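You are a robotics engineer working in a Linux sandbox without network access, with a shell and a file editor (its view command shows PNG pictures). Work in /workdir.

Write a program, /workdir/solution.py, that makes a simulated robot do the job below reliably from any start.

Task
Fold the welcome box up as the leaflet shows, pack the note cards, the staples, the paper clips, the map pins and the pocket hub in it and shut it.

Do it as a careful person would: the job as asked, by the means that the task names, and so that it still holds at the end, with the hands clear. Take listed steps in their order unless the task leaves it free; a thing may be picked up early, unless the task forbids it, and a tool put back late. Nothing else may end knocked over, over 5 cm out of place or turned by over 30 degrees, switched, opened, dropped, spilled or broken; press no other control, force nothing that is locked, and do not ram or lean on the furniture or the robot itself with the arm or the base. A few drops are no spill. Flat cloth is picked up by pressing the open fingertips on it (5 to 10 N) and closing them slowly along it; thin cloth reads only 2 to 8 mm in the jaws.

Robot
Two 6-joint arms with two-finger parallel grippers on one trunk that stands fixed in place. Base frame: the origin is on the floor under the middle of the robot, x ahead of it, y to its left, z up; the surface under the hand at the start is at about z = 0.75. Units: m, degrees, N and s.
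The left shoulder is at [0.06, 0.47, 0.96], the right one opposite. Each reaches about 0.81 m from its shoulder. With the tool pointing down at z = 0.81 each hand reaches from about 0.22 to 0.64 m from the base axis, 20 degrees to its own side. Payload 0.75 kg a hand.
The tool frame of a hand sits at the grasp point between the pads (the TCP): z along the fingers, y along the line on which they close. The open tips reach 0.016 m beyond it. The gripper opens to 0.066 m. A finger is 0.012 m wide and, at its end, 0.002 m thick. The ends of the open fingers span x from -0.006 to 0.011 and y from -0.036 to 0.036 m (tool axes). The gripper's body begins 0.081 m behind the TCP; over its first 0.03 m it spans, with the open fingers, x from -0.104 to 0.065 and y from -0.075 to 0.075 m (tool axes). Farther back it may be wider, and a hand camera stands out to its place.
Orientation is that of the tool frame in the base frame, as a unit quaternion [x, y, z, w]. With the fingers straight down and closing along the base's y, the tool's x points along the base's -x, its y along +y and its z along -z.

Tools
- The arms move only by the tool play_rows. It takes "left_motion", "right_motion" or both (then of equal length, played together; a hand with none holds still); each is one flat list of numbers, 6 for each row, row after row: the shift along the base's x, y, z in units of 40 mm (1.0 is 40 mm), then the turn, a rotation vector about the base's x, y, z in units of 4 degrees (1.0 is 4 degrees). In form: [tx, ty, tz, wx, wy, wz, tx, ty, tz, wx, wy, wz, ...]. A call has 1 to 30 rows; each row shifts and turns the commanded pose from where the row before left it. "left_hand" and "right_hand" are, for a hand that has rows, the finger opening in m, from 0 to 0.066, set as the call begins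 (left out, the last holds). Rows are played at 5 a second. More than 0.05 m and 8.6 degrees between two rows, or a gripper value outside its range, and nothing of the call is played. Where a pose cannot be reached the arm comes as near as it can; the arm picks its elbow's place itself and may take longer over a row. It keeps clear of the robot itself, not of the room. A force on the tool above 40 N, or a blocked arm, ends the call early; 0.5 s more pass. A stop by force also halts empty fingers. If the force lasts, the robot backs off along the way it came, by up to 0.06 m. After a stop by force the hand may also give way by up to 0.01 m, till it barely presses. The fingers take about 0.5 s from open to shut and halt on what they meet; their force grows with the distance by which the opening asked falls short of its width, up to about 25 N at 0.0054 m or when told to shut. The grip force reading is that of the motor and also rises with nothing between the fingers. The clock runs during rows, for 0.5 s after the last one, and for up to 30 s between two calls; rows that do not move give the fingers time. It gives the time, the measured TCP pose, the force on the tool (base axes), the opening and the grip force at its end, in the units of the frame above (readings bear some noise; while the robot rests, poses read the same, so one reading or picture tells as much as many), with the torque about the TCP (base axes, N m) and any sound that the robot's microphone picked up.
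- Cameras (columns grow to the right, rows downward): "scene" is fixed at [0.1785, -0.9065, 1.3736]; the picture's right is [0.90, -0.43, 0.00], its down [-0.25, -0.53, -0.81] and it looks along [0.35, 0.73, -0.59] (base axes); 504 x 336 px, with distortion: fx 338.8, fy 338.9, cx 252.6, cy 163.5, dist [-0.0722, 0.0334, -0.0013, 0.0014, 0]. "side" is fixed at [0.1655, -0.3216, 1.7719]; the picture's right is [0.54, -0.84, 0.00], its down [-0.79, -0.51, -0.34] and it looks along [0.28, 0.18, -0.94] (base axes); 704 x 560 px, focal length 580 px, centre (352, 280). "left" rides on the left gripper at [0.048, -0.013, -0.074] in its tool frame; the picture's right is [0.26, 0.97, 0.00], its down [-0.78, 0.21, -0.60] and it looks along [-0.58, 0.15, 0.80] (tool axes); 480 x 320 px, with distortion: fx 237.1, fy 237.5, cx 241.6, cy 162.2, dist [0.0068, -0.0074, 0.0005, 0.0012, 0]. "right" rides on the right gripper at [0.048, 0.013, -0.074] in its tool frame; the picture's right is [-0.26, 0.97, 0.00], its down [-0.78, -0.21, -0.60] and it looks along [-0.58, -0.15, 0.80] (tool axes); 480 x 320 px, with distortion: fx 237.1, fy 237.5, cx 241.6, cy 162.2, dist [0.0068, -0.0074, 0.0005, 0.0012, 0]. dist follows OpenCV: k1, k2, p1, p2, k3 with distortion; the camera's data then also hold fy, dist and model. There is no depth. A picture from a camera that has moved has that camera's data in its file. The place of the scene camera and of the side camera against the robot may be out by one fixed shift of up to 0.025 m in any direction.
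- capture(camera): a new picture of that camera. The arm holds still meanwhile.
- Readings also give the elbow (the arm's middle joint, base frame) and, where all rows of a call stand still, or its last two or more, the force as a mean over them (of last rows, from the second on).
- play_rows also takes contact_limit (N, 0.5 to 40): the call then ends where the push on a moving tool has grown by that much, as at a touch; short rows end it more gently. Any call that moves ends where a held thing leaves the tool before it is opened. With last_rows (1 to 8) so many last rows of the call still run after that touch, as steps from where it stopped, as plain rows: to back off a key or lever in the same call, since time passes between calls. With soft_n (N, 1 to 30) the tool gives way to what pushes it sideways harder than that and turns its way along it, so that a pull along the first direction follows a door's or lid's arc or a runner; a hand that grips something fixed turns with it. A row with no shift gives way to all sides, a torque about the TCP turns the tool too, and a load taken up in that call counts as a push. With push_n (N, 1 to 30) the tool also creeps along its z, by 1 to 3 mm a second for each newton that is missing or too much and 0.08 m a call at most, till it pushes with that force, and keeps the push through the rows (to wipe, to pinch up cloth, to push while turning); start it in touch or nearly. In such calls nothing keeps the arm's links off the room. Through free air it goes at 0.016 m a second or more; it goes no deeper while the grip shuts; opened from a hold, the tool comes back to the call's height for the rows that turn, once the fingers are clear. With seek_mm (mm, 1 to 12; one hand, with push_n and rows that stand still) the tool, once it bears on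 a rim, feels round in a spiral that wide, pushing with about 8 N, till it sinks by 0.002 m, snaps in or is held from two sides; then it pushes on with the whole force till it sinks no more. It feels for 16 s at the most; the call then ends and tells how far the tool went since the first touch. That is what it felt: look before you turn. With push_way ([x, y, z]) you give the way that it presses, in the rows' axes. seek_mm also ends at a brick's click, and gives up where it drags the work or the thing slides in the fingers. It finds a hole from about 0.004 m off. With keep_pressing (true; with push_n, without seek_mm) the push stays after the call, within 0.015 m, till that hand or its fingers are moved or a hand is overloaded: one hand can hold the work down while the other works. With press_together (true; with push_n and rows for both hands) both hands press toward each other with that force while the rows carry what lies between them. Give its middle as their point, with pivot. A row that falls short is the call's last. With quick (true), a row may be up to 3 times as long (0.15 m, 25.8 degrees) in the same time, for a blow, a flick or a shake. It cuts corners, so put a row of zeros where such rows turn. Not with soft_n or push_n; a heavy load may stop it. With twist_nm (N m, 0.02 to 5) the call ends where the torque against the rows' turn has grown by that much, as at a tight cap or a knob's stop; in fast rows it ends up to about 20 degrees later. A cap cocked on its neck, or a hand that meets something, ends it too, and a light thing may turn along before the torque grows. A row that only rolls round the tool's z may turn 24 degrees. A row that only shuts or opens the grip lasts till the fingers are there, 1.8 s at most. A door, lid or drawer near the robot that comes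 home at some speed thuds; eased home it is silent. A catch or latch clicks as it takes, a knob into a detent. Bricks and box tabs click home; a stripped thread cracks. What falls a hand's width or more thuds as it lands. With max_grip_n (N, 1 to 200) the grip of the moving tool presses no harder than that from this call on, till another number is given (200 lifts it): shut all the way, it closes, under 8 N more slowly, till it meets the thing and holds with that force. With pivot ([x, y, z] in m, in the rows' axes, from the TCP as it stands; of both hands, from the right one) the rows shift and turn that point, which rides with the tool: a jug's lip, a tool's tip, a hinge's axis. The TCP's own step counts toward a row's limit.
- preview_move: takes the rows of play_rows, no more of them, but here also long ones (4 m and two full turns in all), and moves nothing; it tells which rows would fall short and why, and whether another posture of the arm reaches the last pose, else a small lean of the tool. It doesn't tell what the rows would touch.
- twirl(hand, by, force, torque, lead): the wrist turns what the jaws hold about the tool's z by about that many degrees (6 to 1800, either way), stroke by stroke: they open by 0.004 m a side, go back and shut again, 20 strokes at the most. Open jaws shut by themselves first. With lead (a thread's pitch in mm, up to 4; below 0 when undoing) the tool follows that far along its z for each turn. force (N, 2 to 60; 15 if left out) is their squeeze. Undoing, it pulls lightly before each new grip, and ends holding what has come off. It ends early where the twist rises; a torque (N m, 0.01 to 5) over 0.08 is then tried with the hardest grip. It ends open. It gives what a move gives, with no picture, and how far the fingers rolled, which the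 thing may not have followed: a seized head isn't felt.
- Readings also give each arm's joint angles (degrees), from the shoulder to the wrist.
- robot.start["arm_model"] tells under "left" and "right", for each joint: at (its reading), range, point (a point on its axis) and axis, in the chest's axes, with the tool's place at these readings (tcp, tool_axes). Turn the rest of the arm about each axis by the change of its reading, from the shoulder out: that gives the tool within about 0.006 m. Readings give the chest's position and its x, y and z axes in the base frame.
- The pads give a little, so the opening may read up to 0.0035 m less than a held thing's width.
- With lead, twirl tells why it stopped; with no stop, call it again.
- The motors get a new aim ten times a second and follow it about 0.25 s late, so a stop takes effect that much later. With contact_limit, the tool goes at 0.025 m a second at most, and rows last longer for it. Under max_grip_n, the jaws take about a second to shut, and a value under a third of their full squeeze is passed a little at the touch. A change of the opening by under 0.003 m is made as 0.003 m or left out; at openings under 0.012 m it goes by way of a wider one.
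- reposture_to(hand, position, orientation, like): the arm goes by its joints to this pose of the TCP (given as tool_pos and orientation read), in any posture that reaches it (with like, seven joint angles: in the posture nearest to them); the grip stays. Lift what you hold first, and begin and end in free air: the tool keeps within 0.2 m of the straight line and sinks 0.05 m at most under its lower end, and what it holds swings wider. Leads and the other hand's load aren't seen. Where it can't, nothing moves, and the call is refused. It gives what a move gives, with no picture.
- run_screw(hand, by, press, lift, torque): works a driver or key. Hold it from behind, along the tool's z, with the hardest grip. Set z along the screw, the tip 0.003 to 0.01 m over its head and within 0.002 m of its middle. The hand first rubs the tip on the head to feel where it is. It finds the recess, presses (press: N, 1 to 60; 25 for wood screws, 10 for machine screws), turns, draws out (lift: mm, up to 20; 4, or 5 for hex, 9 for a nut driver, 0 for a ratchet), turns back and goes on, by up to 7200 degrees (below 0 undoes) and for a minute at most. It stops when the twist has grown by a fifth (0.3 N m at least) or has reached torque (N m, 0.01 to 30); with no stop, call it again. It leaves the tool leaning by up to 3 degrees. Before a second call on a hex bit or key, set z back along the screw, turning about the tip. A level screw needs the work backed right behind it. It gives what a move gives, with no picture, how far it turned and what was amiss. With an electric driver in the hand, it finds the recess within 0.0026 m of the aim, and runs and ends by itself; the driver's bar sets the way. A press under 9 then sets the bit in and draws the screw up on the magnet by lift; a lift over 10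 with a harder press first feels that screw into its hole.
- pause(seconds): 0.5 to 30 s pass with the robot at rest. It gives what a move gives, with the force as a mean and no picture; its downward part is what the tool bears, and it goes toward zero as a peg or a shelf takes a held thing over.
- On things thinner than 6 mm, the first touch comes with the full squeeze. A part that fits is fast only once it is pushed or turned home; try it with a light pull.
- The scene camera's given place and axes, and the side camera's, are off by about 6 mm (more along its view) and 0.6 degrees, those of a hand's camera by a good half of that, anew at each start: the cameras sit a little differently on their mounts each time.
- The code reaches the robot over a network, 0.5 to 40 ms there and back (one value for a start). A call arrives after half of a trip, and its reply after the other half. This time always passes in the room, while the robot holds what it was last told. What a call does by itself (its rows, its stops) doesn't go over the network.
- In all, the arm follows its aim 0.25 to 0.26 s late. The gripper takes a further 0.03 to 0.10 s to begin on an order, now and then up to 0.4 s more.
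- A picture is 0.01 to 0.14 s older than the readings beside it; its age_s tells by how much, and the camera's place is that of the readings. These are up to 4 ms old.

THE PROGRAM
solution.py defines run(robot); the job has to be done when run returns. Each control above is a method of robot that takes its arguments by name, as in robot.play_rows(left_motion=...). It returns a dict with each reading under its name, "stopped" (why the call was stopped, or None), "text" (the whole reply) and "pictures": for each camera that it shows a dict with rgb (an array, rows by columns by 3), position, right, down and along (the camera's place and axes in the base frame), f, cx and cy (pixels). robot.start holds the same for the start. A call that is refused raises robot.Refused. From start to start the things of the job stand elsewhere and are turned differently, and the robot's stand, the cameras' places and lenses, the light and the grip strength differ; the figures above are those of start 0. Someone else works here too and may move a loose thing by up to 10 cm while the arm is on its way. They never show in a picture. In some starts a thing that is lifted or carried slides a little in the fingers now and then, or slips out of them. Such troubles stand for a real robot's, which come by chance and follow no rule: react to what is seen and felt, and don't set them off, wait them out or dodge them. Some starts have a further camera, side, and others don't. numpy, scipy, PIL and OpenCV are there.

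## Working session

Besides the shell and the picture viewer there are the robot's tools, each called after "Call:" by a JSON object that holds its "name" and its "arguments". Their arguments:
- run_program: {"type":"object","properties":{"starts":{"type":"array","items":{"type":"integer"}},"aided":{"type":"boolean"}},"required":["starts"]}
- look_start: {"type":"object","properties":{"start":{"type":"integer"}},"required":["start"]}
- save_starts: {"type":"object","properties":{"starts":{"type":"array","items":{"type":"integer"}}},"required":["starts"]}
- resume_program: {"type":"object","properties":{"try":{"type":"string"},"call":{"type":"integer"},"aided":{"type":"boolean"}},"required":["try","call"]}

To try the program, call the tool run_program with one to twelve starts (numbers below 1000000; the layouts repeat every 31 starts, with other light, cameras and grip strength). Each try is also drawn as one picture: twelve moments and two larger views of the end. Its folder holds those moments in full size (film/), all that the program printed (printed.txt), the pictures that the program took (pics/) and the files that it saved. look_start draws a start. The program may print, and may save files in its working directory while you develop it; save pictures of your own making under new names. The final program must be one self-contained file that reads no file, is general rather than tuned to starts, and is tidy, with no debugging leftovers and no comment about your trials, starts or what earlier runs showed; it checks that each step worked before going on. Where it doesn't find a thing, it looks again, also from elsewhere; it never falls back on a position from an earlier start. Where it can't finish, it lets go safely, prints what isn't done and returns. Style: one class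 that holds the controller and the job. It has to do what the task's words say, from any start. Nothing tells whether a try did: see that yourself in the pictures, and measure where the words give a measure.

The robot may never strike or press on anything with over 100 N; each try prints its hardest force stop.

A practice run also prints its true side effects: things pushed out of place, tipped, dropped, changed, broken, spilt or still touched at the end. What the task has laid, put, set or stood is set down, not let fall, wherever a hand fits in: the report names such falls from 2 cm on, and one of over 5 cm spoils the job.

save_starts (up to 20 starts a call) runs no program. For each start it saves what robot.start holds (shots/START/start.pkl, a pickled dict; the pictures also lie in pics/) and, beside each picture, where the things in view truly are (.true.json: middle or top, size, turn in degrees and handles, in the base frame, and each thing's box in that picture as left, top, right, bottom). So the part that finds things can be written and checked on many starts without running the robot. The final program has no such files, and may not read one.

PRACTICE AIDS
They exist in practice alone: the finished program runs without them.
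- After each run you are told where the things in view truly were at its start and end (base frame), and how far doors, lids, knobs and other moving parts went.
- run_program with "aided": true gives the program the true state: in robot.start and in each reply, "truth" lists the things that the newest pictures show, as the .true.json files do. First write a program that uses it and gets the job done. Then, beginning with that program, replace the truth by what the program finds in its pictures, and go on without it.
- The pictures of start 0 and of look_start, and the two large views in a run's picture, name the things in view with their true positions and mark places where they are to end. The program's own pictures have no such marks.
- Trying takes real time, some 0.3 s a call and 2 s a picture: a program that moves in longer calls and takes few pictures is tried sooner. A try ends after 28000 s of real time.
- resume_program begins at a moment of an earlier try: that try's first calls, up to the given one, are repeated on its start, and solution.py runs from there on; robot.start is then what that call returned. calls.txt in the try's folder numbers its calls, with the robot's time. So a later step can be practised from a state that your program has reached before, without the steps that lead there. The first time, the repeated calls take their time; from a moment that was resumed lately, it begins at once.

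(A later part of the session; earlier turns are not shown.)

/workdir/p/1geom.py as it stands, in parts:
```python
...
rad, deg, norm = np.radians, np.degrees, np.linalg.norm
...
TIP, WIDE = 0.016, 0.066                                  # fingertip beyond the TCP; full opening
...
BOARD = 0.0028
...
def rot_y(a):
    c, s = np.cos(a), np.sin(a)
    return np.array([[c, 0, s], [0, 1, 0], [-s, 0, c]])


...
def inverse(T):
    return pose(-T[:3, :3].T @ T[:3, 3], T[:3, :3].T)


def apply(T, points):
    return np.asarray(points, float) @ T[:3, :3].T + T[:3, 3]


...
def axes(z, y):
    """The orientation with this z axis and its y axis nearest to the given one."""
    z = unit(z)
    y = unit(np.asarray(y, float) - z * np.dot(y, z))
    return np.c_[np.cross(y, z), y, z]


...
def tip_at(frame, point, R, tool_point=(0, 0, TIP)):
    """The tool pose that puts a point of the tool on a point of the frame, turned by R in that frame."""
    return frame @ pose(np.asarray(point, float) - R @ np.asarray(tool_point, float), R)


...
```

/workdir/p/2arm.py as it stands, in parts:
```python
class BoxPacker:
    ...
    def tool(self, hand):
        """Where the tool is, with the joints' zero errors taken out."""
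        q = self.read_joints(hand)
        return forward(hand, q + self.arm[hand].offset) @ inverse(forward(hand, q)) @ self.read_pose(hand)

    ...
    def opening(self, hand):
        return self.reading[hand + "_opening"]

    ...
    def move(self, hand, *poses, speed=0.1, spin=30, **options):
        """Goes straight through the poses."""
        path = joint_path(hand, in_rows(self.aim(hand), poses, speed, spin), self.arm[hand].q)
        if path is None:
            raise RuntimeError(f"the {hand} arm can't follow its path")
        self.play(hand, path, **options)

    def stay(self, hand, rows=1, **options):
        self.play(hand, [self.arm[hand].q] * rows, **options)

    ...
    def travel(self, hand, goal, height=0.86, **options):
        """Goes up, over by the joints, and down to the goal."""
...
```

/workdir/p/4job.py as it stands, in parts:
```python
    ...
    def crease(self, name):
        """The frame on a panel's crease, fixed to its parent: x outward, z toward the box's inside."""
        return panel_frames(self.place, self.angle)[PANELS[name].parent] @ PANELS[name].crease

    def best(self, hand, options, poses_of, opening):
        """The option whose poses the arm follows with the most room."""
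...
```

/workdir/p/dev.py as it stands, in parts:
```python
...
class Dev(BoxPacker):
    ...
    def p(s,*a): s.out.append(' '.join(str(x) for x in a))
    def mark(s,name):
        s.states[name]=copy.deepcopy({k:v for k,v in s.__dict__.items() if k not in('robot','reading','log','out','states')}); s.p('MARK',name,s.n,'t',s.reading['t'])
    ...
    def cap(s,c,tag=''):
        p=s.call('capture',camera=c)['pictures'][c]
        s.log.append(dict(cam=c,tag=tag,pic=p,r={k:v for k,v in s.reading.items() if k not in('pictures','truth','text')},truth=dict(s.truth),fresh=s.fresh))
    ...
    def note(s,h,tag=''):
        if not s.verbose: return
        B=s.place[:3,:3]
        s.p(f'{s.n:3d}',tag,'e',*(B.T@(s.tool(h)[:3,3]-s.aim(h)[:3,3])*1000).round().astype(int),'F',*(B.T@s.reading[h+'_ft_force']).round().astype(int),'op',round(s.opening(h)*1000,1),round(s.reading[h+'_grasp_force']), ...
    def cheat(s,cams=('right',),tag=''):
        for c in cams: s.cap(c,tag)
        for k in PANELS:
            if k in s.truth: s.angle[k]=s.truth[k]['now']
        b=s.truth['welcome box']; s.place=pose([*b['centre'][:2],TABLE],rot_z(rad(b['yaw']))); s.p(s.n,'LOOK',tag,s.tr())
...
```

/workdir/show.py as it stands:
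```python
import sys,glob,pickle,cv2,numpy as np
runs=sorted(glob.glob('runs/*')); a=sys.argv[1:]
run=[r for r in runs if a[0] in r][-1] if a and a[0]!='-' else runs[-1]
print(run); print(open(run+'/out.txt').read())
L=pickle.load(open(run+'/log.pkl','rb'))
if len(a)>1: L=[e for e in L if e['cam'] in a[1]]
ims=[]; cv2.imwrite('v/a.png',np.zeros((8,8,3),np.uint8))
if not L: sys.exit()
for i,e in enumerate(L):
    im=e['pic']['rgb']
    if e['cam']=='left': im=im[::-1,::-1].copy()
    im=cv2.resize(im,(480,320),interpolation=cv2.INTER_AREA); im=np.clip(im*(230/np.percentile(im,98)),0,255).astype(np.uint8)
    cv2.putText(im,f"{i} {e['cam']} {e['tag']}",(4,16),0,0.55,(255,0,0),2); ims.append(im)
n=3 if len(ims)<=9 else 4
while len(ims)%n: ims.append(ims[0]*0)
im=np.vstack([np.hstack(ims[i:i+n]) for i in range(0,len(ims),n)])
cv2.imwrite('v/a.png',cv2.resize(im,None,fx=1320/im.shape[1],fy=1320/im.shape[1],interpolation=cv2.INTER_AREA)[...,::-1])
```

Call:
{"name": "resume_program", "arguments": {"try": "018_start29", "call": 10, "aided": true}}

```text
start 29: the program ran to its end; ended at 43 s after 20 calls; force stops 0; side effects: none; picture: runs/020_start29/film.png
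truly, at the start (base frame, m): welcome box middle [0.407, -0.18, 0.751], turned 160.0 degrees; note cards middle [0.367, 0.118, 0.763], turned 119.0 degrees; welcome box inside top [0.406, -0.181, 0.753], turned 160.0 degrees; staples middle [0.456, 0.13, 0.762], turned -156.0 degrees; paper clips middle [0.426, 0.189, 0.764], turned -151.0 degrees; map pins middle [0.545, 0.169, 0.764], turned -158.0 degrees; pocket hub middle [0.514, 0.229, 0.762], turned -152.0 degrees; welcome box right front ear middle [0.326, -0.036, 0.751], turned to -0.0 degrees (shut 90.0, open 0.0); welcome box right side middle [0.289, -0.137, 0.751], turned to 0.0 degrees (shut 90.0, open 0.0); welcome box right back ear middle [0.253, -0.235, 0.751], turned to 0.0 degrees (shut 90.0, open 0.0); welcome box front wall middle [0.443, -0.08, 0.751], turned to -0.0 degrees (shut 90.0, open 0.0); goods tray middle [0.455, 0.161, 0.754], turned 116.0 degrees; welcome box wall top middle [0.452, -0.055, 0.751], turned to -0.0 degrees (shut 90.0, open 0.0); welcome box inner wall middle [0.462, -0.029, 0.751], turned to -0.0 degrees (shut 90.0, open 0.0); welcome box back wall middle [0.37, -0.279, 0.751], turned to -0.0 degrees (shut 90.0, open 0.0); welcome box right lid wing middle [0.226, -0.337, 0.751], turned to 0.0 degrees (shut 90.0, open 0.0)
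truly, at the end (base frame, m): welcome box middle [0.418, -0.202, 0.752], turned 162.0 degrees; note cards middle [0.367, 0.118, 0.763], turned 119.0 degrees; welcome box inside top [0.418, -0.204, 0.753], turned 162.0 degrees; staples middle [0.456, 0.13, 0.762], turned -156.0 degrees; paper clips middle [0.426, 0.189, 0.764], turned -151.0 degrees; map pins middle [0.545, 0.169, 0.764], turned -158.0 degrees; pocket hub middle [0.514, 0.229, 0.762], turned -152.0 degrees; welcome box left side middle [0.538, -0.242, 0.752], turned to 0.1 degrees (shut 90.0, open 0.0); welcome box left back ear middle [0.505, -0.342, 0.752], turned to 0.1 degrees (shut 90.0, open 0.0); welcome box left front ear middle [0.571, -0.14, 0.752], turned to 0.0 degrees (shut 90.0, open 0.0); welcome box front wall middle [0.452, -0.102, 0.752], turned to 0.0 degrees (shut 90.0, open 0.0); welcome box back wall middle [0.385, -0.303, 0.752], turned to -0.0 degrees (shut 90.0, open 0.0); welcome box wall top middle [0.46, -0.076, 0.752], turned to 0.0 degrees (shut 90.0, open 0.0); box leaflet middle [0.686, -0.4, 0.883], turned -87.0 degrees; welcome box inner wall middle [0.469, -0.05, 0.752], turned to 0.0 degrees (shut 90.0, open 0.0); welcome box left lid wing middle [0.462, -0.437, 0.752], turned to 0.0 degrees (shut 90.0, open 0.0)
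truly, parts that move: welcome box right front ear turns from 90 (shut) to 0 (open) degrees: -0 at the start, -0 to 0.1 on the way, 0.1 at the end; welcome box right side turns from 90 (shut) to 0 (open) degrees: 0 at the start, 0 to 2.8 on the way, 0.1 at the end; welcome box right back ear turns from 90 (shut) to 0 (open) degrees: 0 at the start, 0 to 0 on the way, 0 at the end; welcome box front wall turns from 90 (shut) to 0 (open) degrees: -0 at the start, -0 to -0 on the way, 0 at the end; welcome box wall top turns from 90 (shut) to 0 (open) degrees: -0 at the start, -0 to -0 on the way, 0 at the end; welcome box inner wall turns from 90 (shut) to 0 (open) degrees: -0 at the start, -0 to -0 on the way, 0 at the end; welcome box back wall turns from 90 (shut) to 0 (open) degrees: -0 at the start, -0 to -0 on the way, -0 at the end; welcome box right lid wing turns from 90 (shut) to 0 (open) degrees: 0 at the start, 0 to 0 on the way, 0 at the end
```

```bash
cd /workdir && python3 show.py
```

```text
runs/020_start29
 14 pressed e 5 -2 0 F 2 0 14 op 66.0 1 box 0.42 -0.203 161 
 15 closed e 2 -1 0 F 3 1 14 op 57.8 9 box 0.42 -0.203 161  rs=3
 16 tilt 11 pin -0.0102 e -2 -1 -1 F -1 -1 7 op 45.9 0 box 0.417 -0.203 162 
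20 LOOK right side box 0.42 -0.203 162 
 24 pressed e -4 1 0 F -4 -3 9 op 66.0 0 box 0.42 -0.203 162 
 25 closed e -2 2 0 F -5 -2 12 op 58.1 7 box 0.42 -0.203 162  ls=3
 26 tilt 11 pin -0.0109 e 4 1 -1 F 1 0 15 op 44.2 0 box 0.422 -0.203 161 
30 LOOK left side box 0.418 -0.202 162 
Traceback (most recent call last):
  File "solution.py", line 466, in run
    try: job(d)
         ~~~^^^
  File "solution.py", line 473, in job
    d.pinch(name,L,44,lean,N); d.cheat(tag=name)
    ~~~~~~~^^^^^^^^^^^^^^^^^^
  File "solution.py", line 359, in pinch
    side = self.best(hand, (1, -1), lambda s: [stance(s, pin, WIDE, 0, 0.06), stance(s, pin, WIDE, 0),
  File "solution.py", line 346, in best
    raise RuntimeError(f"the {hand} hand can't get there")
RuntimeError: the right hand can't get there

real 23 calls 30
```

```bash
cd /workdir && cat > p/x.py <<'EOF'
STATE=('018_start29','dragged')
def job(d):
    hand='right'
    for name,L,dl,N,w in(('right side',.0475,-.45,5,5),('left side',.0475,-.45,5,8),('inner wall',.0471,-.9,5,5),('left lid wing',.04,-.45,7,5),('lid flap',.0387,0,5,5)):
        frame=d.crease(name); pin=max(L-0.0615,-0.02); span=L-pin; lean=-deg(BOARD/span)+dl
        def stance(side, x, opening, tilt, z=0.0):
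            R = rot_y(-rad(tilt)) @ axes((0, 0, -1), (side, 0, 0))
            return tip_at(frame, (x, 0, BOARD / 2 + z), R, (0, -side * opening / 2, TIP))
        side = d.best(hand, (1, -1), lambda s: [stance(s, pin, WIDE, 0, 0.06), stance(s, pin, WIDE, 0),stance(s, pin, 0.04, 24)], WIDE)
        d.travel(hand, stance(side, pin-.002, span+0.004, lean, 0.02), 0.8, opening=span+0.004, max_grip_n=200); d.cap(hand)
        d.move(hand, stance(side, pin-.002, span+0.004, lean), speed=0.04)
        d.move(hand, *[stance(side, pin, span, lean)] * 3, force=(0, 0, -20))
        d.stay(hand, opening=span - 0.022, max_grip_n=N); d.note(hand,f'{name} {dl} {N} {w}'); d.p(frame[:3,:3].T@d.reading['right_moment'])
        o=[]; pin=apply(inverse(frame)@d.tool(hand),(0,-side*d.opening(hand)/2,TIP))[0]
        for t in (0,8,12,15,18,21,24):
            d.move(hand, stance(side, pin, d.opening(hand), t), spin=w if t else 2.5)
            a=d.truth[name]['now']; T=inverse(frame)@d.tool(hand); ww=d.opening(hand)
            b=rot_y(rad(a))@apply(T,(0,side*ww/2,TIP))
            o.append(f"[{a} n{b[2]*1000:.1f} w{ww*1000:.1f} {d.reading['right_grasp_force']:.0f}]")
            if d.reading['right_grasp_force']<1: break
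        d.p(*o)
        d.move(hand,stance(side,pin,ww,t,0.03),force=(0,0,0),opening=ww+0.004); d.cheat()
    d.mark('first')
EOF
./mk
```

```text
(no output)
```

Call:
{"name": "resume_program", "arguments": {"try": "018_start29", "call": 10, "aided": true}}

```text
start 29: the program ran to its end; ended at 73 s after 33 calls; force stops 0; side effects: none; picture: runs/021_start29/film.png
truly, at the start (base frame, m): welcome box middle [0.407, -0.18, 0.751], turned 160.0 degrees; note cards middle [0.367, 0.118, 0.763], turned 119.0 degrees; welcome box inside top [0.406, -0.181, 0.753], turned 160.0 degrees; staples middle [0.456, 0.13, 0.762], turned -156.0 degrees; paper clips middle [0.426, 0.189, 0.764], turned -151.0 degrees; map pins middle [0.545, 0.169, 0.764], turned -158.0 degrees; pocket hub middle [0.514, 0.229, 0.762], turned -152.0 degrees; welcome box right front ear middle [0.326, -0.036, 0.751], turned to -0.0 degrees (shut 90.0, open 0.0); welcome box right side middle [0.289, -0.137, 0.751], turned to 0.0 degrees (shut 90.0, open 0.0); welcome box right back ear middle [0.253, -0.235, 0.751], turned to 0.0 degrees (shut 90.0, open 0.0); welcome box front wall middle [0.443, -0.08, 0.751], turned to -0.0 degrees (shut 90.0, open 0.0); goods tray middle [0.455, 0.161, 0.754], turned 116.0 degrees; welcome box wall top middle [0.452, -0.055, 0.751], turned to -0.0 degrees (shut 90.0, open 0.0); welcome box inner wall middle [0.462, -0.029, 0.751], turned to -0.0 degrees (shut 90.0, open 0.0); welcome box back wall middle [0.37, -0.279, 0.751], turned to -0.0 degrees (shut 90.0, open 0.0); welcome box right lid wing middle [0.226, -0.337, 0.751], turned to 0.0 degrees (shut 90.0, open 0.0)
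truly, at the end (base frame, m): welcome box middle [0.416, -0.203, 0.752], turned 162.0 degrees; note cards middle [0.367, 0.118, 0.763], turned 119.0 degrees; welcome box inside top [0.415, -0.205, 0.753], turned 162.0 degrees; staples middle [0.456, 0.13, 0.762], turned -156.0 degrees; paper clips middle [0.426, 0.189, 0.764], turned -151.0 degrees; map pins middle [0.545, 0.169, 0.764], turned -158.0 degrees; pocket hub middle [0.514, 0.229, 0.762], turned -152.0 degrees; welcome box wall top middle [0.457, -0.077, 0.752], turned to 0.2 degrees (shut 90.0, open 0.0); welcome box inner wall middle [0.465, -0.051, 0.752], turned to -0.0 degrees (shut 90.0, open 0.0); welcome box front wall middle [0.448, -0.103, 0.752], turned to -0.0 degrees (shut 90.0, open 0.0); welcome box right front ear middle [0.33, -0.062, 0.752], turned to 0.0 degrees (shut 90.0, open 0.0); welcome box left front ear middle [0.568, -0.14, 0.752], turned to 0.0 degrees (shut 90.0, open 0.0); welcome box right side middle [0.296, -0.164, 0.752], turned to 0.0 degrees (shut 90.0, open 0.0); welcome box left side middle [0.535, -0.242, 0.752], turned to 0.0 degrees (shut 90.0, open 0.0); goods tray middle [0.455, 0.161, 0.754], turned 116.0 degrees; welcome box back wall middle [0.383, -0.304, 0.751], turned to 0.0 degrees (shut 90.0, open 0.0)
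truly, parts that move: welcome box right front ear turns from 90 (shut) to 0 (open) degrees: -0 at the start, -0 to -0 on the way, 0 at the end; welcome box right side turns from 90 (shut) to 0 (open) degrees: 0 at the start, 0 to 12.4 on the way, 0 at the end; welcome box right back ear turns from 90 (shut) to 0 (open) degrees: 0 at the start, 0 to 0 on the way, 0 at the end; welcome box front wall turns from 90 (shut) to 0 (open) degrees: -0 at the start, -0 to -0 on the way, -0 at the end; welcome box wall top turns from 90 (shut) to 0 (open) degrees: -0 at the start, -0 to 14.1 on the way, 0.2 at the end; welcome box inner wall turns from 90 (shut) to 0 (open) degrees: -0 at the start, -0 to 12.8 on the way, -0 at the end; welcome box back wall turns from 90 (shut) to 0 (open) degrees: -0 at the start, -0 to -0 on the way, 0 at the end; welcome box right lid wing turns from 90 (shut) to 0 (open) degrees: 0 at the start, 0 to 0 on the way, 0 at the end
```

```bash
cd /workdir && python3 show.py
```

```text
runs/021_start29
 15 right side -0.45 5 5 e 3 -1 0 F 1 -1 16 op 59.5 7 box 0.419 -0.202 161 
[ 0.0944  0.3709 -0.08  ]
[3.3 n-1.3 w59.2 7] [12.4 n-0.9 w59.2 6] [0.0 n10.9 w46.6 0]
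20 LOOK  box 0.415 -0.203 162 
 25 left side -0.45 5 8 e -3 3 1 F -2 1 14 op 57.5 5 box 0.416 -0.203 162 
[0.0411 0.0029 0.12  ]
[2.6 n-1.1 w57.5 4] [0.0 n7.5 w44.2 1]
29 LOOK  box 0.416 -0.204 162 
 34 inner wall -0.9 5 5 e 2 -3 0 F 1 0 14 op 56.4 3 box 0.417 -0.203 162 
[-0.0756 -0.3821 -0.04  ]
[1.2 n0.1 w55.8 7] [5.8 n4.6 w55.8 6] [8.0 n6.7 w55.4 5] [9.6 n8.7 w55.1 4] [11.2 n10.2 w55.1 4] [12.8 n11.8 w54.7 3] [-0.0 n17.3 w38.4 0]
43 LOOK  box 0.416 -0.203 162 
Traceback (most recent call last):
  File "solution.py", line 466, in run
    try: job(d)
         ~~~^^^
  File "solution.py", line 478, in job
    side = d.best(hand, (1, -1), lambda s: [stance(s, pin, WIDE, 0, 0.06), stance(s, pin, WIDE, 0),stance(s, pin, 0.04, 24)], WIDE)
  File "solution.py", line 346, in best
    raise RuntimeError(f"the {hand} hand can't get there")
RuntimeError: the right hand can't get there

real 54 calls 43
```

```bash
cd /workdir && ls -la . p runs | head -100 && cat mk
```

```text
.:
total 92
drwxr-xr-x 10 agent agent  4096 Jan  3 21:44 .
drwxr-xr-x 22 root  root   4096 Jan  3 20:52 ..
drwxr-xr-x  2 agent agent  4096 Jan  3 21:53 __pycache__
-rwxr-xr-x  1 agent agent   104 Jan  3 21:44 mk
drwxr-xr-x  2 agent agent  4096 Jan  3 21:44 p
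drwxr-xr-x  2 agent agent  4096 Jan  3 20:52 pics
drwxr-xr-x 24 agent agent  4096 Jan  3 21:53 runs
drwxr-xr-x 33 agent agent  4096 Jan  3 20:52 shots
-rw-r--r--  1 agent agent   946 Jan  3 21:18 show.py
-rw-r--r--  1 agent agent 24122 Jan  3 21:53 solution.py
drwxr-xr-x  2 agent agent  4096 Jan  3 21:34 src
drwxr-xr-x  3 agent agent  4096 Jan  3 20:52 start0
-rw-r--r--  1 agent agent  1565 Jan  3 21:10 t1.py
-rw-r--r--  1 agent agent  1787 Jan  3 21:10 t2.py
-rw-r--r--  1 agent agent   707 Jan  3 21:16 t3.py
-rw-r--r--  1 agent agent  1012 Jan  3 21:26 t4.py
drwxr-xr-x  2 agent agent  4096 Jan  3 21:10 v

p:
total 44
drwxr-xr-x  2 agent agent 4096 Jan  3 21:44 .
drwxr-xr-x 10 agent agent 4096 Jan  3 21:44 ..
-rw-r--r--  1 agent agent 8848 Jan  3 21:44 1geom.py
-rw-r--r--  1 agent agent 5312 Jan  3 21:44 2arm.py
-rw-r--r--  1 agent agent    0 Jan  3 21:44 3see.py
-rw-r--r--  1 agent agent 5036 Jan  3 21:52 4job.py
-rw-r--r--  1 agent agent 3204 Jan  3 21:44 dev.py
-rw-r--r--  1 agent agent 1722 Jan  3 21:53 x.py

runs:
total 96
drwxr-xr-x 24 agent agent 4096 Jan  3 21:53 .
drwxr-xr-x 10 agent agent 4096 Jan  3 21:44 ..
drwxr-xr-x  2 agent agent 4096 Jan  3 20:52 003_start20
drwxr-xr-x  4 agent agent 4096 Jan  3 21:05 004_start20
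drwxr-xr-x  4 agent agent 4096 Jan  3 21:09 005_start20
drwxr-xr-x  4 agent agent 4096 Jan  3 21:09 005_start29
drwxr-xr-x  4 agent agent 4096 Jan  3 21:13 006_start29
drwxr-xr-x  4 agent agent 4096 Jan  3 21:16 007_start20
drwxr-xr-x  4 agent agent 4096 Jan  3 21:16 007_start45
drwxr-xr-x  4 agent agent 4096 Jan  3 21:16 007_start8
drwxr-xr-x  4 agent agent 4096 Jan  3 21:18 008_start29
drwxr-xr-x  4 agent agent 4096 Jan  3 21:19 009_start29
drwxr-xr-x  4 agent agent 4096 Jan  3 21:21 010_start29
drwxr-xr-x  4 agent agent 4096 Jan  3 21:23 011_start29
drwxr-xr-x  4 agent agent 4096 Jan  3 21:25 012_start29
drwxr-xr-x  4 agent agent 4096 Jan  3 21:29 013_start29
drwxr-xr-x  3 agent agent 4096 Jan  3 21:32 014_start29
drwxr-xr-x  4 agent agent 4096 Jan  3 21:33 015_start29
drwxr-xr-x  4 agent agent 4096 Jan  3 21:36 016_start29
drwxr-xr-x  4 agent agent 4096 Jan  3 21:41 017_start29
drwxr-xr-x  4 agent agent 4096 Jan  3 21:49 018_start29
drwxr-xr-x  4 agent agent 4096 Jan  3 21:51 019_start29
drwxr-xr-x  4 agent agent 4096 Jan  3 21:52 020_start29
drwxr-xr-x  4 agent agent 4096 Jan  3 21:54 021_start29
#!/bin/sh
cd /workdir; cat p/[0-9]*.py p/dev.py p/x.py > solution.py; python3 -m py_compile solution.py
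```

```bash
cd /workdir && cat p/1geom.py p/2arm.py
```

```text
"""Folds a roll-end mailer box, packs five goods into it and shuts it."""
from types import SimpleNamespace as Rec

import cv2
import numpy as np
from scipy.ndimage import gaussian_filter1d
from scipy.optimize import least_squares
from scipy.spatial.transform import Rotation

rad, deg, norm = np.radians, np.degrees, np.linalg.norm
TABLE = 0.75

# The arms: shoulders, joint signs, limits and axes, link masses (link, kg, centre).
SHOULDER = {"left": np.array([0.06, 0.47, 0.96]), "right": np.array([0.06, -0.47, 0.96])}
JOINT_SIGN = {"left": np.array([-1.0, 1, 1, -1, 1, -1]), "right": np.ones(6)}
JOINT_LOW = rad([-175, -104, 2, -175, -105, -175])
JOINT_HIGH = rad([175, 70, 178, 175, 126, 175])
JOINT_AXIS = (2, 1, 1, 2, 1, 2)
MASSES = ((1, 0.79, (0.02, 0, 0.22)), (2, 0.32, (0, 0, 0.105)), (3, 0.41, (0, 0, 0.05)),
          (4, 0.12, (0, 0, 0.047)), (5, 0.6, (-0.012, 0, -0.11)))
GIVE = np.array([0.9, 0.16, 0.2, 0.8, 0.4, 5])            # degrees per N m
STICK = np.array([0.25, 0.1, 0.22, 0.1, 0.13, 0.25])      # degrees lost to friction
STICK_LOAD = np.array([0, 0.095, 0.07, 0, 0, 0])          # more of them per N m
TIP, WIDE = 0.016, 0.066                                  # fingertip beyond the TCP; full opening

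# The blank, lying flat: origin under the middle of its floor, y toward the lid.
BOARD = 0.0028


def both_sides(half):
    return half + [(-x, y) for x, y in half[::-1]]


def blank_panels():
    """Each panel's parent, a point of its crease, its way out from there, and its outline."""
    panels = {
        "floor": (None, (0, 0), (1, 0), both_sides([(0.1015, -0.0816), (0.1015, 0.0816)])),
        "front wall": ("floor", (0, -0.0816), (0, -1), both_sides([(0.1023, -0.1295), (0.1023, -0.0816)])),
        "wall top": ("front wall", (0, -0.1295), (0, -1), both_sides([(0.099, -0.1364), (0.099, -0.1295)])),
        "inner wall": ("wall top", (0, -0.1364), (0, -1), both_sides([(0.0954, -0.1835), (0.099, -0.1364)])),
        "back wall": ("floor", (0, 0.0816), (0, 1), both_sides([(0.101, 0.0816), (0.101, 0.1291)])),
        "lid": ("back wall", (0, 0.1291), (0, 1), both_sides([(0.0968, 0.1291), (0.0968, 0.2823)])),
        "lid flap": ("lid", (0, 0.2823), (0, 1), both_sides([(0.0922, 0.2823), (0.08, 0.321)])),
    }
    paired = {
        "side": ("floor", (0.1015, 0), (1, 0),
                 [(0.1015, -0.0782), (0.149, -0.0782), (0.149, 0.0782), (0.1015, 0.0782)]),
        "front ear": ("side", (0.126, -0.0782), (0, -1),
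                      [(0.1045, -0.1395), (0.1374, -0.1395), (0.1475, -0.1187), (0.1475, -0.0782),
                       (0.1045, -0.0782)]),
        "back ear": ("side", (0.126, 0.0782), (0, 1),
                     [(0.1045, 0.0782), (0.1475, 0.0782), (0.1475, 0.113), (0.137, 0.132), (0.1045, 0.132)]),
        "lid wing": ("lid", (0.0968, 0.219), (1, 0),
                     [(0.0968, 0.135), (0.1087, 0.139), (0.121, 0.1494), (0.131, 0.1643), (0.137, 0.1785),
                      (0.137, 0.259), (0.0968, 0.2745)]),
    }
    for side, s in (("right ", 1), ("left ", -1)):
        for name, (parent, at, out, outline) in paired.items():
            panels[side + name] = (side + parent if parent == "side" else parent, (s * at[0], at[1]),
                                   (s * out[0], out[1]), [(s * x, y) for x, y in outline[::s]])
    return {name: Rec(parent=parent, outline=np.array(outline),
                      crease=pose([*at, BOARD / 2], rot_z(np.arctan2(out[1], out[0]))))
            for name, (parent, at, out, outline) in panels.items()}


def rot_x(a):
    c, s = np.cos(a), np.sin(a)
    return np.array([[1, 0, 0], [0, c, -s], [0, s, c]])


def rot_y(a):
    c, s = np.cos(a), np.sin(a)
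    return np.array([[c, 0, s], [0, 1, 0], [-s, 0, c]])


def rot_z(a):
    c, s = np.cos(a), np.sin(a)
    return np.array([[c, -s, 0], [s, c, 0], [0, 0, 1]])


def rot_vector(R):
    return Rotation.from_matrix(R).as_rotvec()


def rot_matrix(v):
    return cv2.Rodrigues(np.array(v, float))[0]


def pose(p=(0, 0, 0), R=np.eye(3)):
    T = np.eye(4)
    T[:3, :3], T[:3, 3] = R, p
    return T


def inverse(T):
    return pose(-T[:3, :3].T @ T[:3, 3], T[:3, :3].T)


def apply(T, points):
    return np.asarray(points, float) @ T[:3, :3].T + T[:3, 3]


def unit(v):
    return np.asarray(v, float) / norm(v)


def wrap(a):
    return (a + np.pi) % (2 * np.pi) - np.pi


def heading(T):
    return np.arctan2(T[1, 0], T[0, 0])


def axes(z, y):
    """The orientation with this z axis and its y axis nearest to the given one."""
    z = unit(z)
    y = unit(np.asarray(y, float) - z * np.dot(y, z))
    return np.c_[np.cross(y, z), y, z]


def blend(A, B, s):
    turn = rot_matrix(rot_vector(B[:3, :3] @ A[:3, :3].T) * s)
    return pose(A[:3, 3] + (B[:3, 3] - A[:3, 3]) * s, turn @ A[:3, :3])


def in_rows(start, path, speed, spin):
    """The poses, five a second, that follow a path at these speeds (m/s, degrees/s)."""
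    rows = []
    for goal in path:
        seconds = max(norm(goal[:3, 3] - start[:3, 3]) / speed,
                      deg(norm(rot_vector(goal[:3, :3] @ start[:3, :3].T))) / spin)
        n = max(1, int(np.ceil(5 * seconds)))
        rows += [blend(start, goal, (i + 1) / n) for i in range(n)]
        start = goal
    return rows


def tip_at(frame, point, R, tool_point=(0, 0, TIP)):
    """The tool pose that puts a point of the tool on a point of the frame, turned by R in that frame."""
    return frame @ pose(np.asarray(point, float) - R @ np.asarray(tool_point, float), R)


def link_frames(hand, q):
    frames = [pose(SHOULDER[hand], rot_z(q[0]))]
    for p, R in (((0, 0, 0), rot_y(q[1])), ((0.05955, 0, 0.3), rot_y(q[2])), ((0, 0, 0.2), rot_z(q[3])),
                 ((0, 0, 0.1), rot_y(q[4])), ((0, 0, 0.1998), rot_z(q[5]))):
        frames.append(frames[-1] @ pose(p, R))
    return frames


def forward(hand, q):
    return link_frames(hand, q)[-1]


def joints_for(hand, T, near=None):
    """The joint angles of a tool pose, or None where it is too far."""
    wrist = T[:3, 3] - 0.1998 * T[:3, 2] - SHOULDER[hand]
    upper, fore, crook = np.hypot(0.05955, 0.3), 0.3, np.arctan2(0.05955, 0.3)
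    c = (wrist @ wrist - upper ** 2 - fore ** 2) / (2 * upper * fore)
    if abs(c) > 0.985:
        return None
    bend = np.arccos(c)
    q1 = np.arctan2(wrist[1], wrist[0])
    q2 = np.arctan2(norm(wrist[:2]), wrist[2]) - np.arctan2(fore * np.sin(bend), upper + fore * c) - crook
    M = (rot_z(q1) @ rot_y(q2 + bend + crook)).T @ T[:3, :3]
    q = np.array([q1, q2, bend + crook, np.arctan2(M[1, 2], M[0, 2]), np.arccos(np.clip(M[2, 2], -1, 1)),
                  np.arctan2(M[2, 1], -M[2, 0])])
    if near is None:
        return q
    both = (q, q + [0, 0, 0, np.pi, -2 * q[4], np.pi])
    return min((near + wrap(x - near) for x in both), key=lambda x: np.abs(x - near).sum())


def joint_room(q):
    return -99 if q is None else deg(min((q - JOINT_LOW).min(), (JOINT_HIGH - q).min()))


def joint_path(hand, poses, q=None):
    """Joint angles along poses that lie close together, or None where the arm can't follow."""
    path = []
    for T in poses:
        new = joints_for(hand, T, q)
        if joint_room(new) < 4 or (q is not None and np.abs(new - q).max() > rad(28)):
            return None
        q = new
        path.append(q)
    return path


def joint_torques(frames, link, point, force):
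    """What a force at a point of a link asks of each joint."""
    return np.array([np.cross(point - T[:3, 3], force) @ T[:3, k] if j <= link else 0.0
                     for j, (T, k) in enumerate(zip(frames, JOINT_AXIS))])


def panel_frames(place, angles):
    """For each panel, what takes its points from the flat blank to the room."""
    frames = {}
    for name, panel in PANELS.items():
        frames[name] = place if panel.parent is None else (
            frames[panel.parent] @ panel.crease @ pose(R=rot_y(-rad(angles[name]))) @ inverse(panel.crease))
    return frames


def hand_points(opening):
    """Points on the fingers, and points on the rest of the hand, in the tool frame."""
    fingers = [(sx * (0.0055 + 0.33 * min(d, 0.068)), sy * (opening / 2 + y), TIP - d)
               for d in (0, 0.012, 0.024, 0.036, 0.05, 0.07, 0.09) for sx in (-1, 0, 1) for sy in (-1, 1)
               for y in (0.1 * d, min(0.0017 + 0.45 * d, 0.017 + 0.14 * d))]
    half = max(0.056, opening / 2 + 0.042)
    body = [(x, y, z) for x in (-0.024, 0.028) for y in np.linspace(-half, half, 7) for z in (-0.075, -0.11)]
    body += [(x, y, z) for y in (-0.025, 0.025) for x, z in (
        (0.065, -0.078), (0.06, -0.105), (-0.07, -0.1), (-0.095, -0.09), (-0.115, -0.085), (-0.125, -0.12),
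        (-0.095, -0.15), (-0.06, -0.17), (0.035, -0.14), (0.035, -0.17), (0.03, -0.21), (-0.03, -0.21))]
    return np.array(fingers), np.array(body)


PANELS = blank_panels()
DOWN = axes((0, 0, -1), (0, 1, 0))


class BoxPacker:
    """Drives both arms, keeps a model of the box and the goods up to date, and does the job."""

    def __init__(self, robot):
        self.robot = robot
        self.reading = robot.start
        self.arm = {hand: Rec(offset=np.zeros(6), slack=np.zeros(6), force=np.zeros(3), opening=WIDE,
                              command=None, q=None) for hand in SHOULDER}
        self.place = None
        self.angle = {name: 0.0 for name in PANELS}
        self.keep = 0.59

    # ------------------------------------------------------------------ the arms

    def call(self, control, **arguments):
        reply = getattr(self.robot, control)(**arguments)
        if "left_tool_pos" in reply:
            self.reading = reply
        return reply

    def read_pose(self, hand):
        return pose(self.reading[hand + "_tool_pos"],
                    Rotation.from_quat(self.reading[hand + "_orientation"]).as_matrix())

    def read_joints(self, hand):
        return rad(np.array(self.reading[hand + "_joint angles"])[[0, 1, 3, 4, 5, 6]]) * JOINT_SIGN[hand]

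    def tool(self, hand):
        """Where the tool is, with the joints' zero errors taken out."""
        q = self.read_joints(hand)
        return forward(hand, q + self.arm[hand].offset) @ inverse(forward(hand, q)) @ self.read_pose(hand)

    def aim(self, hand):
        return forward(hand, self.arm[hand].q)

    def opening(self, hand):
        return self.reading[hand + "_opening"]

    def sync(self, hand):
        """Makes the commanded pose known, from which rows count."""
        arm, T = self.arm[hand], pose((0, 0, 0.01)) @ self.read_pose(hand)
        self.call("reposture_to", hand=hand, position=T[:3, 3].tolist(),
                  orientation=Rotation.from_matrix(T[:3, :3]).as_quat().tolist(),
                  like=list(self.reading[hand + "_joint angles"]))
        arm.command, arm.q, arm.force = T, self.read_joints(hand) + arm.offset, np.zeros(3)

    def play(self, hand, path, opening=None, force=None, **options):
        """Plays joint angles as rows, allowing for sag and friction; force is what the fingertips are to exert."""
        arm = self.arm[hand]
        before = arm.force
        if force is not None:
            arm.force = np.array(force, float)
        if opening is not None:
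            options[hand + "_hand"] = arm.opening = float(np.clip(opening, 0, WIDE))
        for first in range(0, len(path), 30):
            rows = []
            for i, q in enumerate(path[first:first + 30], first + 1):
                frames = link_frames(hand, q)
                weight = sum(joint_torques(frames, link, apply(frames[link], centre), (0, 0, -9.81 * mass))
                             for link, mass, centre in MASSES)
                push = joint_torques(frames, 5, apply(frames[5], (0, 0, TIP)),
                                     before + (arm.force - before) * min(1, i / min(3, len(path))))
                arm.slack = np.clip(arm.slack + (q - arm.q) / rad(0.15), -1, 1)
                lead = (STICK + STICK_LOAD * abs(weight - push)) * arm.slack + GIVE * (push - weight)
                goal = forward(hand, q - arm.offset + rad(lead))
                rows += [*(goal[:3, 3] - arm.command[:3, 3]) / 0.04,
                         *deg(rot_vector(goal[:3, :3] @ arm.command[:3, :3].T)) / 4]
                arm.q, arm.command = q, goal
            reply = self.call("play_rows", **{hand + "_motion": [float(x) for x in rows]}, **options)
            if reply["stopped"] or any("out of reach" in key for key in reply):
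                arm.command, arm.force = self.read_pose(hand), np.zeros(3)
                arm.q = self.read_joints(hand) + arm.offset
                raise RuntimeError(f"the {hand} arm stopped: {reply['stopped'] or 'a row fell short'}")

    def move(self, hand, *poses, speed=0.1, spin=30, **options):
        """Goes straight through the poses."""
        path = joint_path(hand, in_rows(self.aim(hand), poses, speed, spin), self.arm[hand].q)
        if path is None:
            raise RuntimeError(f"the {hand} arm can't follow its path")
        self.play(hand, path, **options)

    def stay(self, hand, rows=1, **options):
        self.play(hand, [self.arm[hand].q] * rows, **options)

    def wait(self, seconds):
        self.call("pause", seconds=seconds)

    def travel(self, hand, goal, height=0.86, **options):
        """Goes up, over by the joints, and down to the goal."""
        def raised(T):
            return pose((0, 0, max(0, height - T[2, 3]))) @ T

        start = self.aim(hand)
        up = joint_path(hand, in_rows(start, [raised(start)], 0.15, 30), self.arm[hand].q)
        down = joint_path(hand, [raised(goal)] + in_rows(raised(goal), [goal, goal], 0.12, 30))
        if up is None or down is None:
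            raise RuntimeError(f"the {hand} arm finds no way")
        change = down[0] - up[-1]
        n = 1 + int(max(deg(np.abs(change[[0, 3, 4, 5]]).sum() + abs(change[1] + change[2])) / 7.5,
                        deg(np.abs(change[:3]).max()) / 3.5))
        over = []
        for i in range(1, n):
            q = up[-1] + change * i / n
            lifted = joints_for(hand, raised(forward(hand, q)), q)
            over.append(q if lifted is None else lifted)
        self.play(hand, up + over + down, **options)
```

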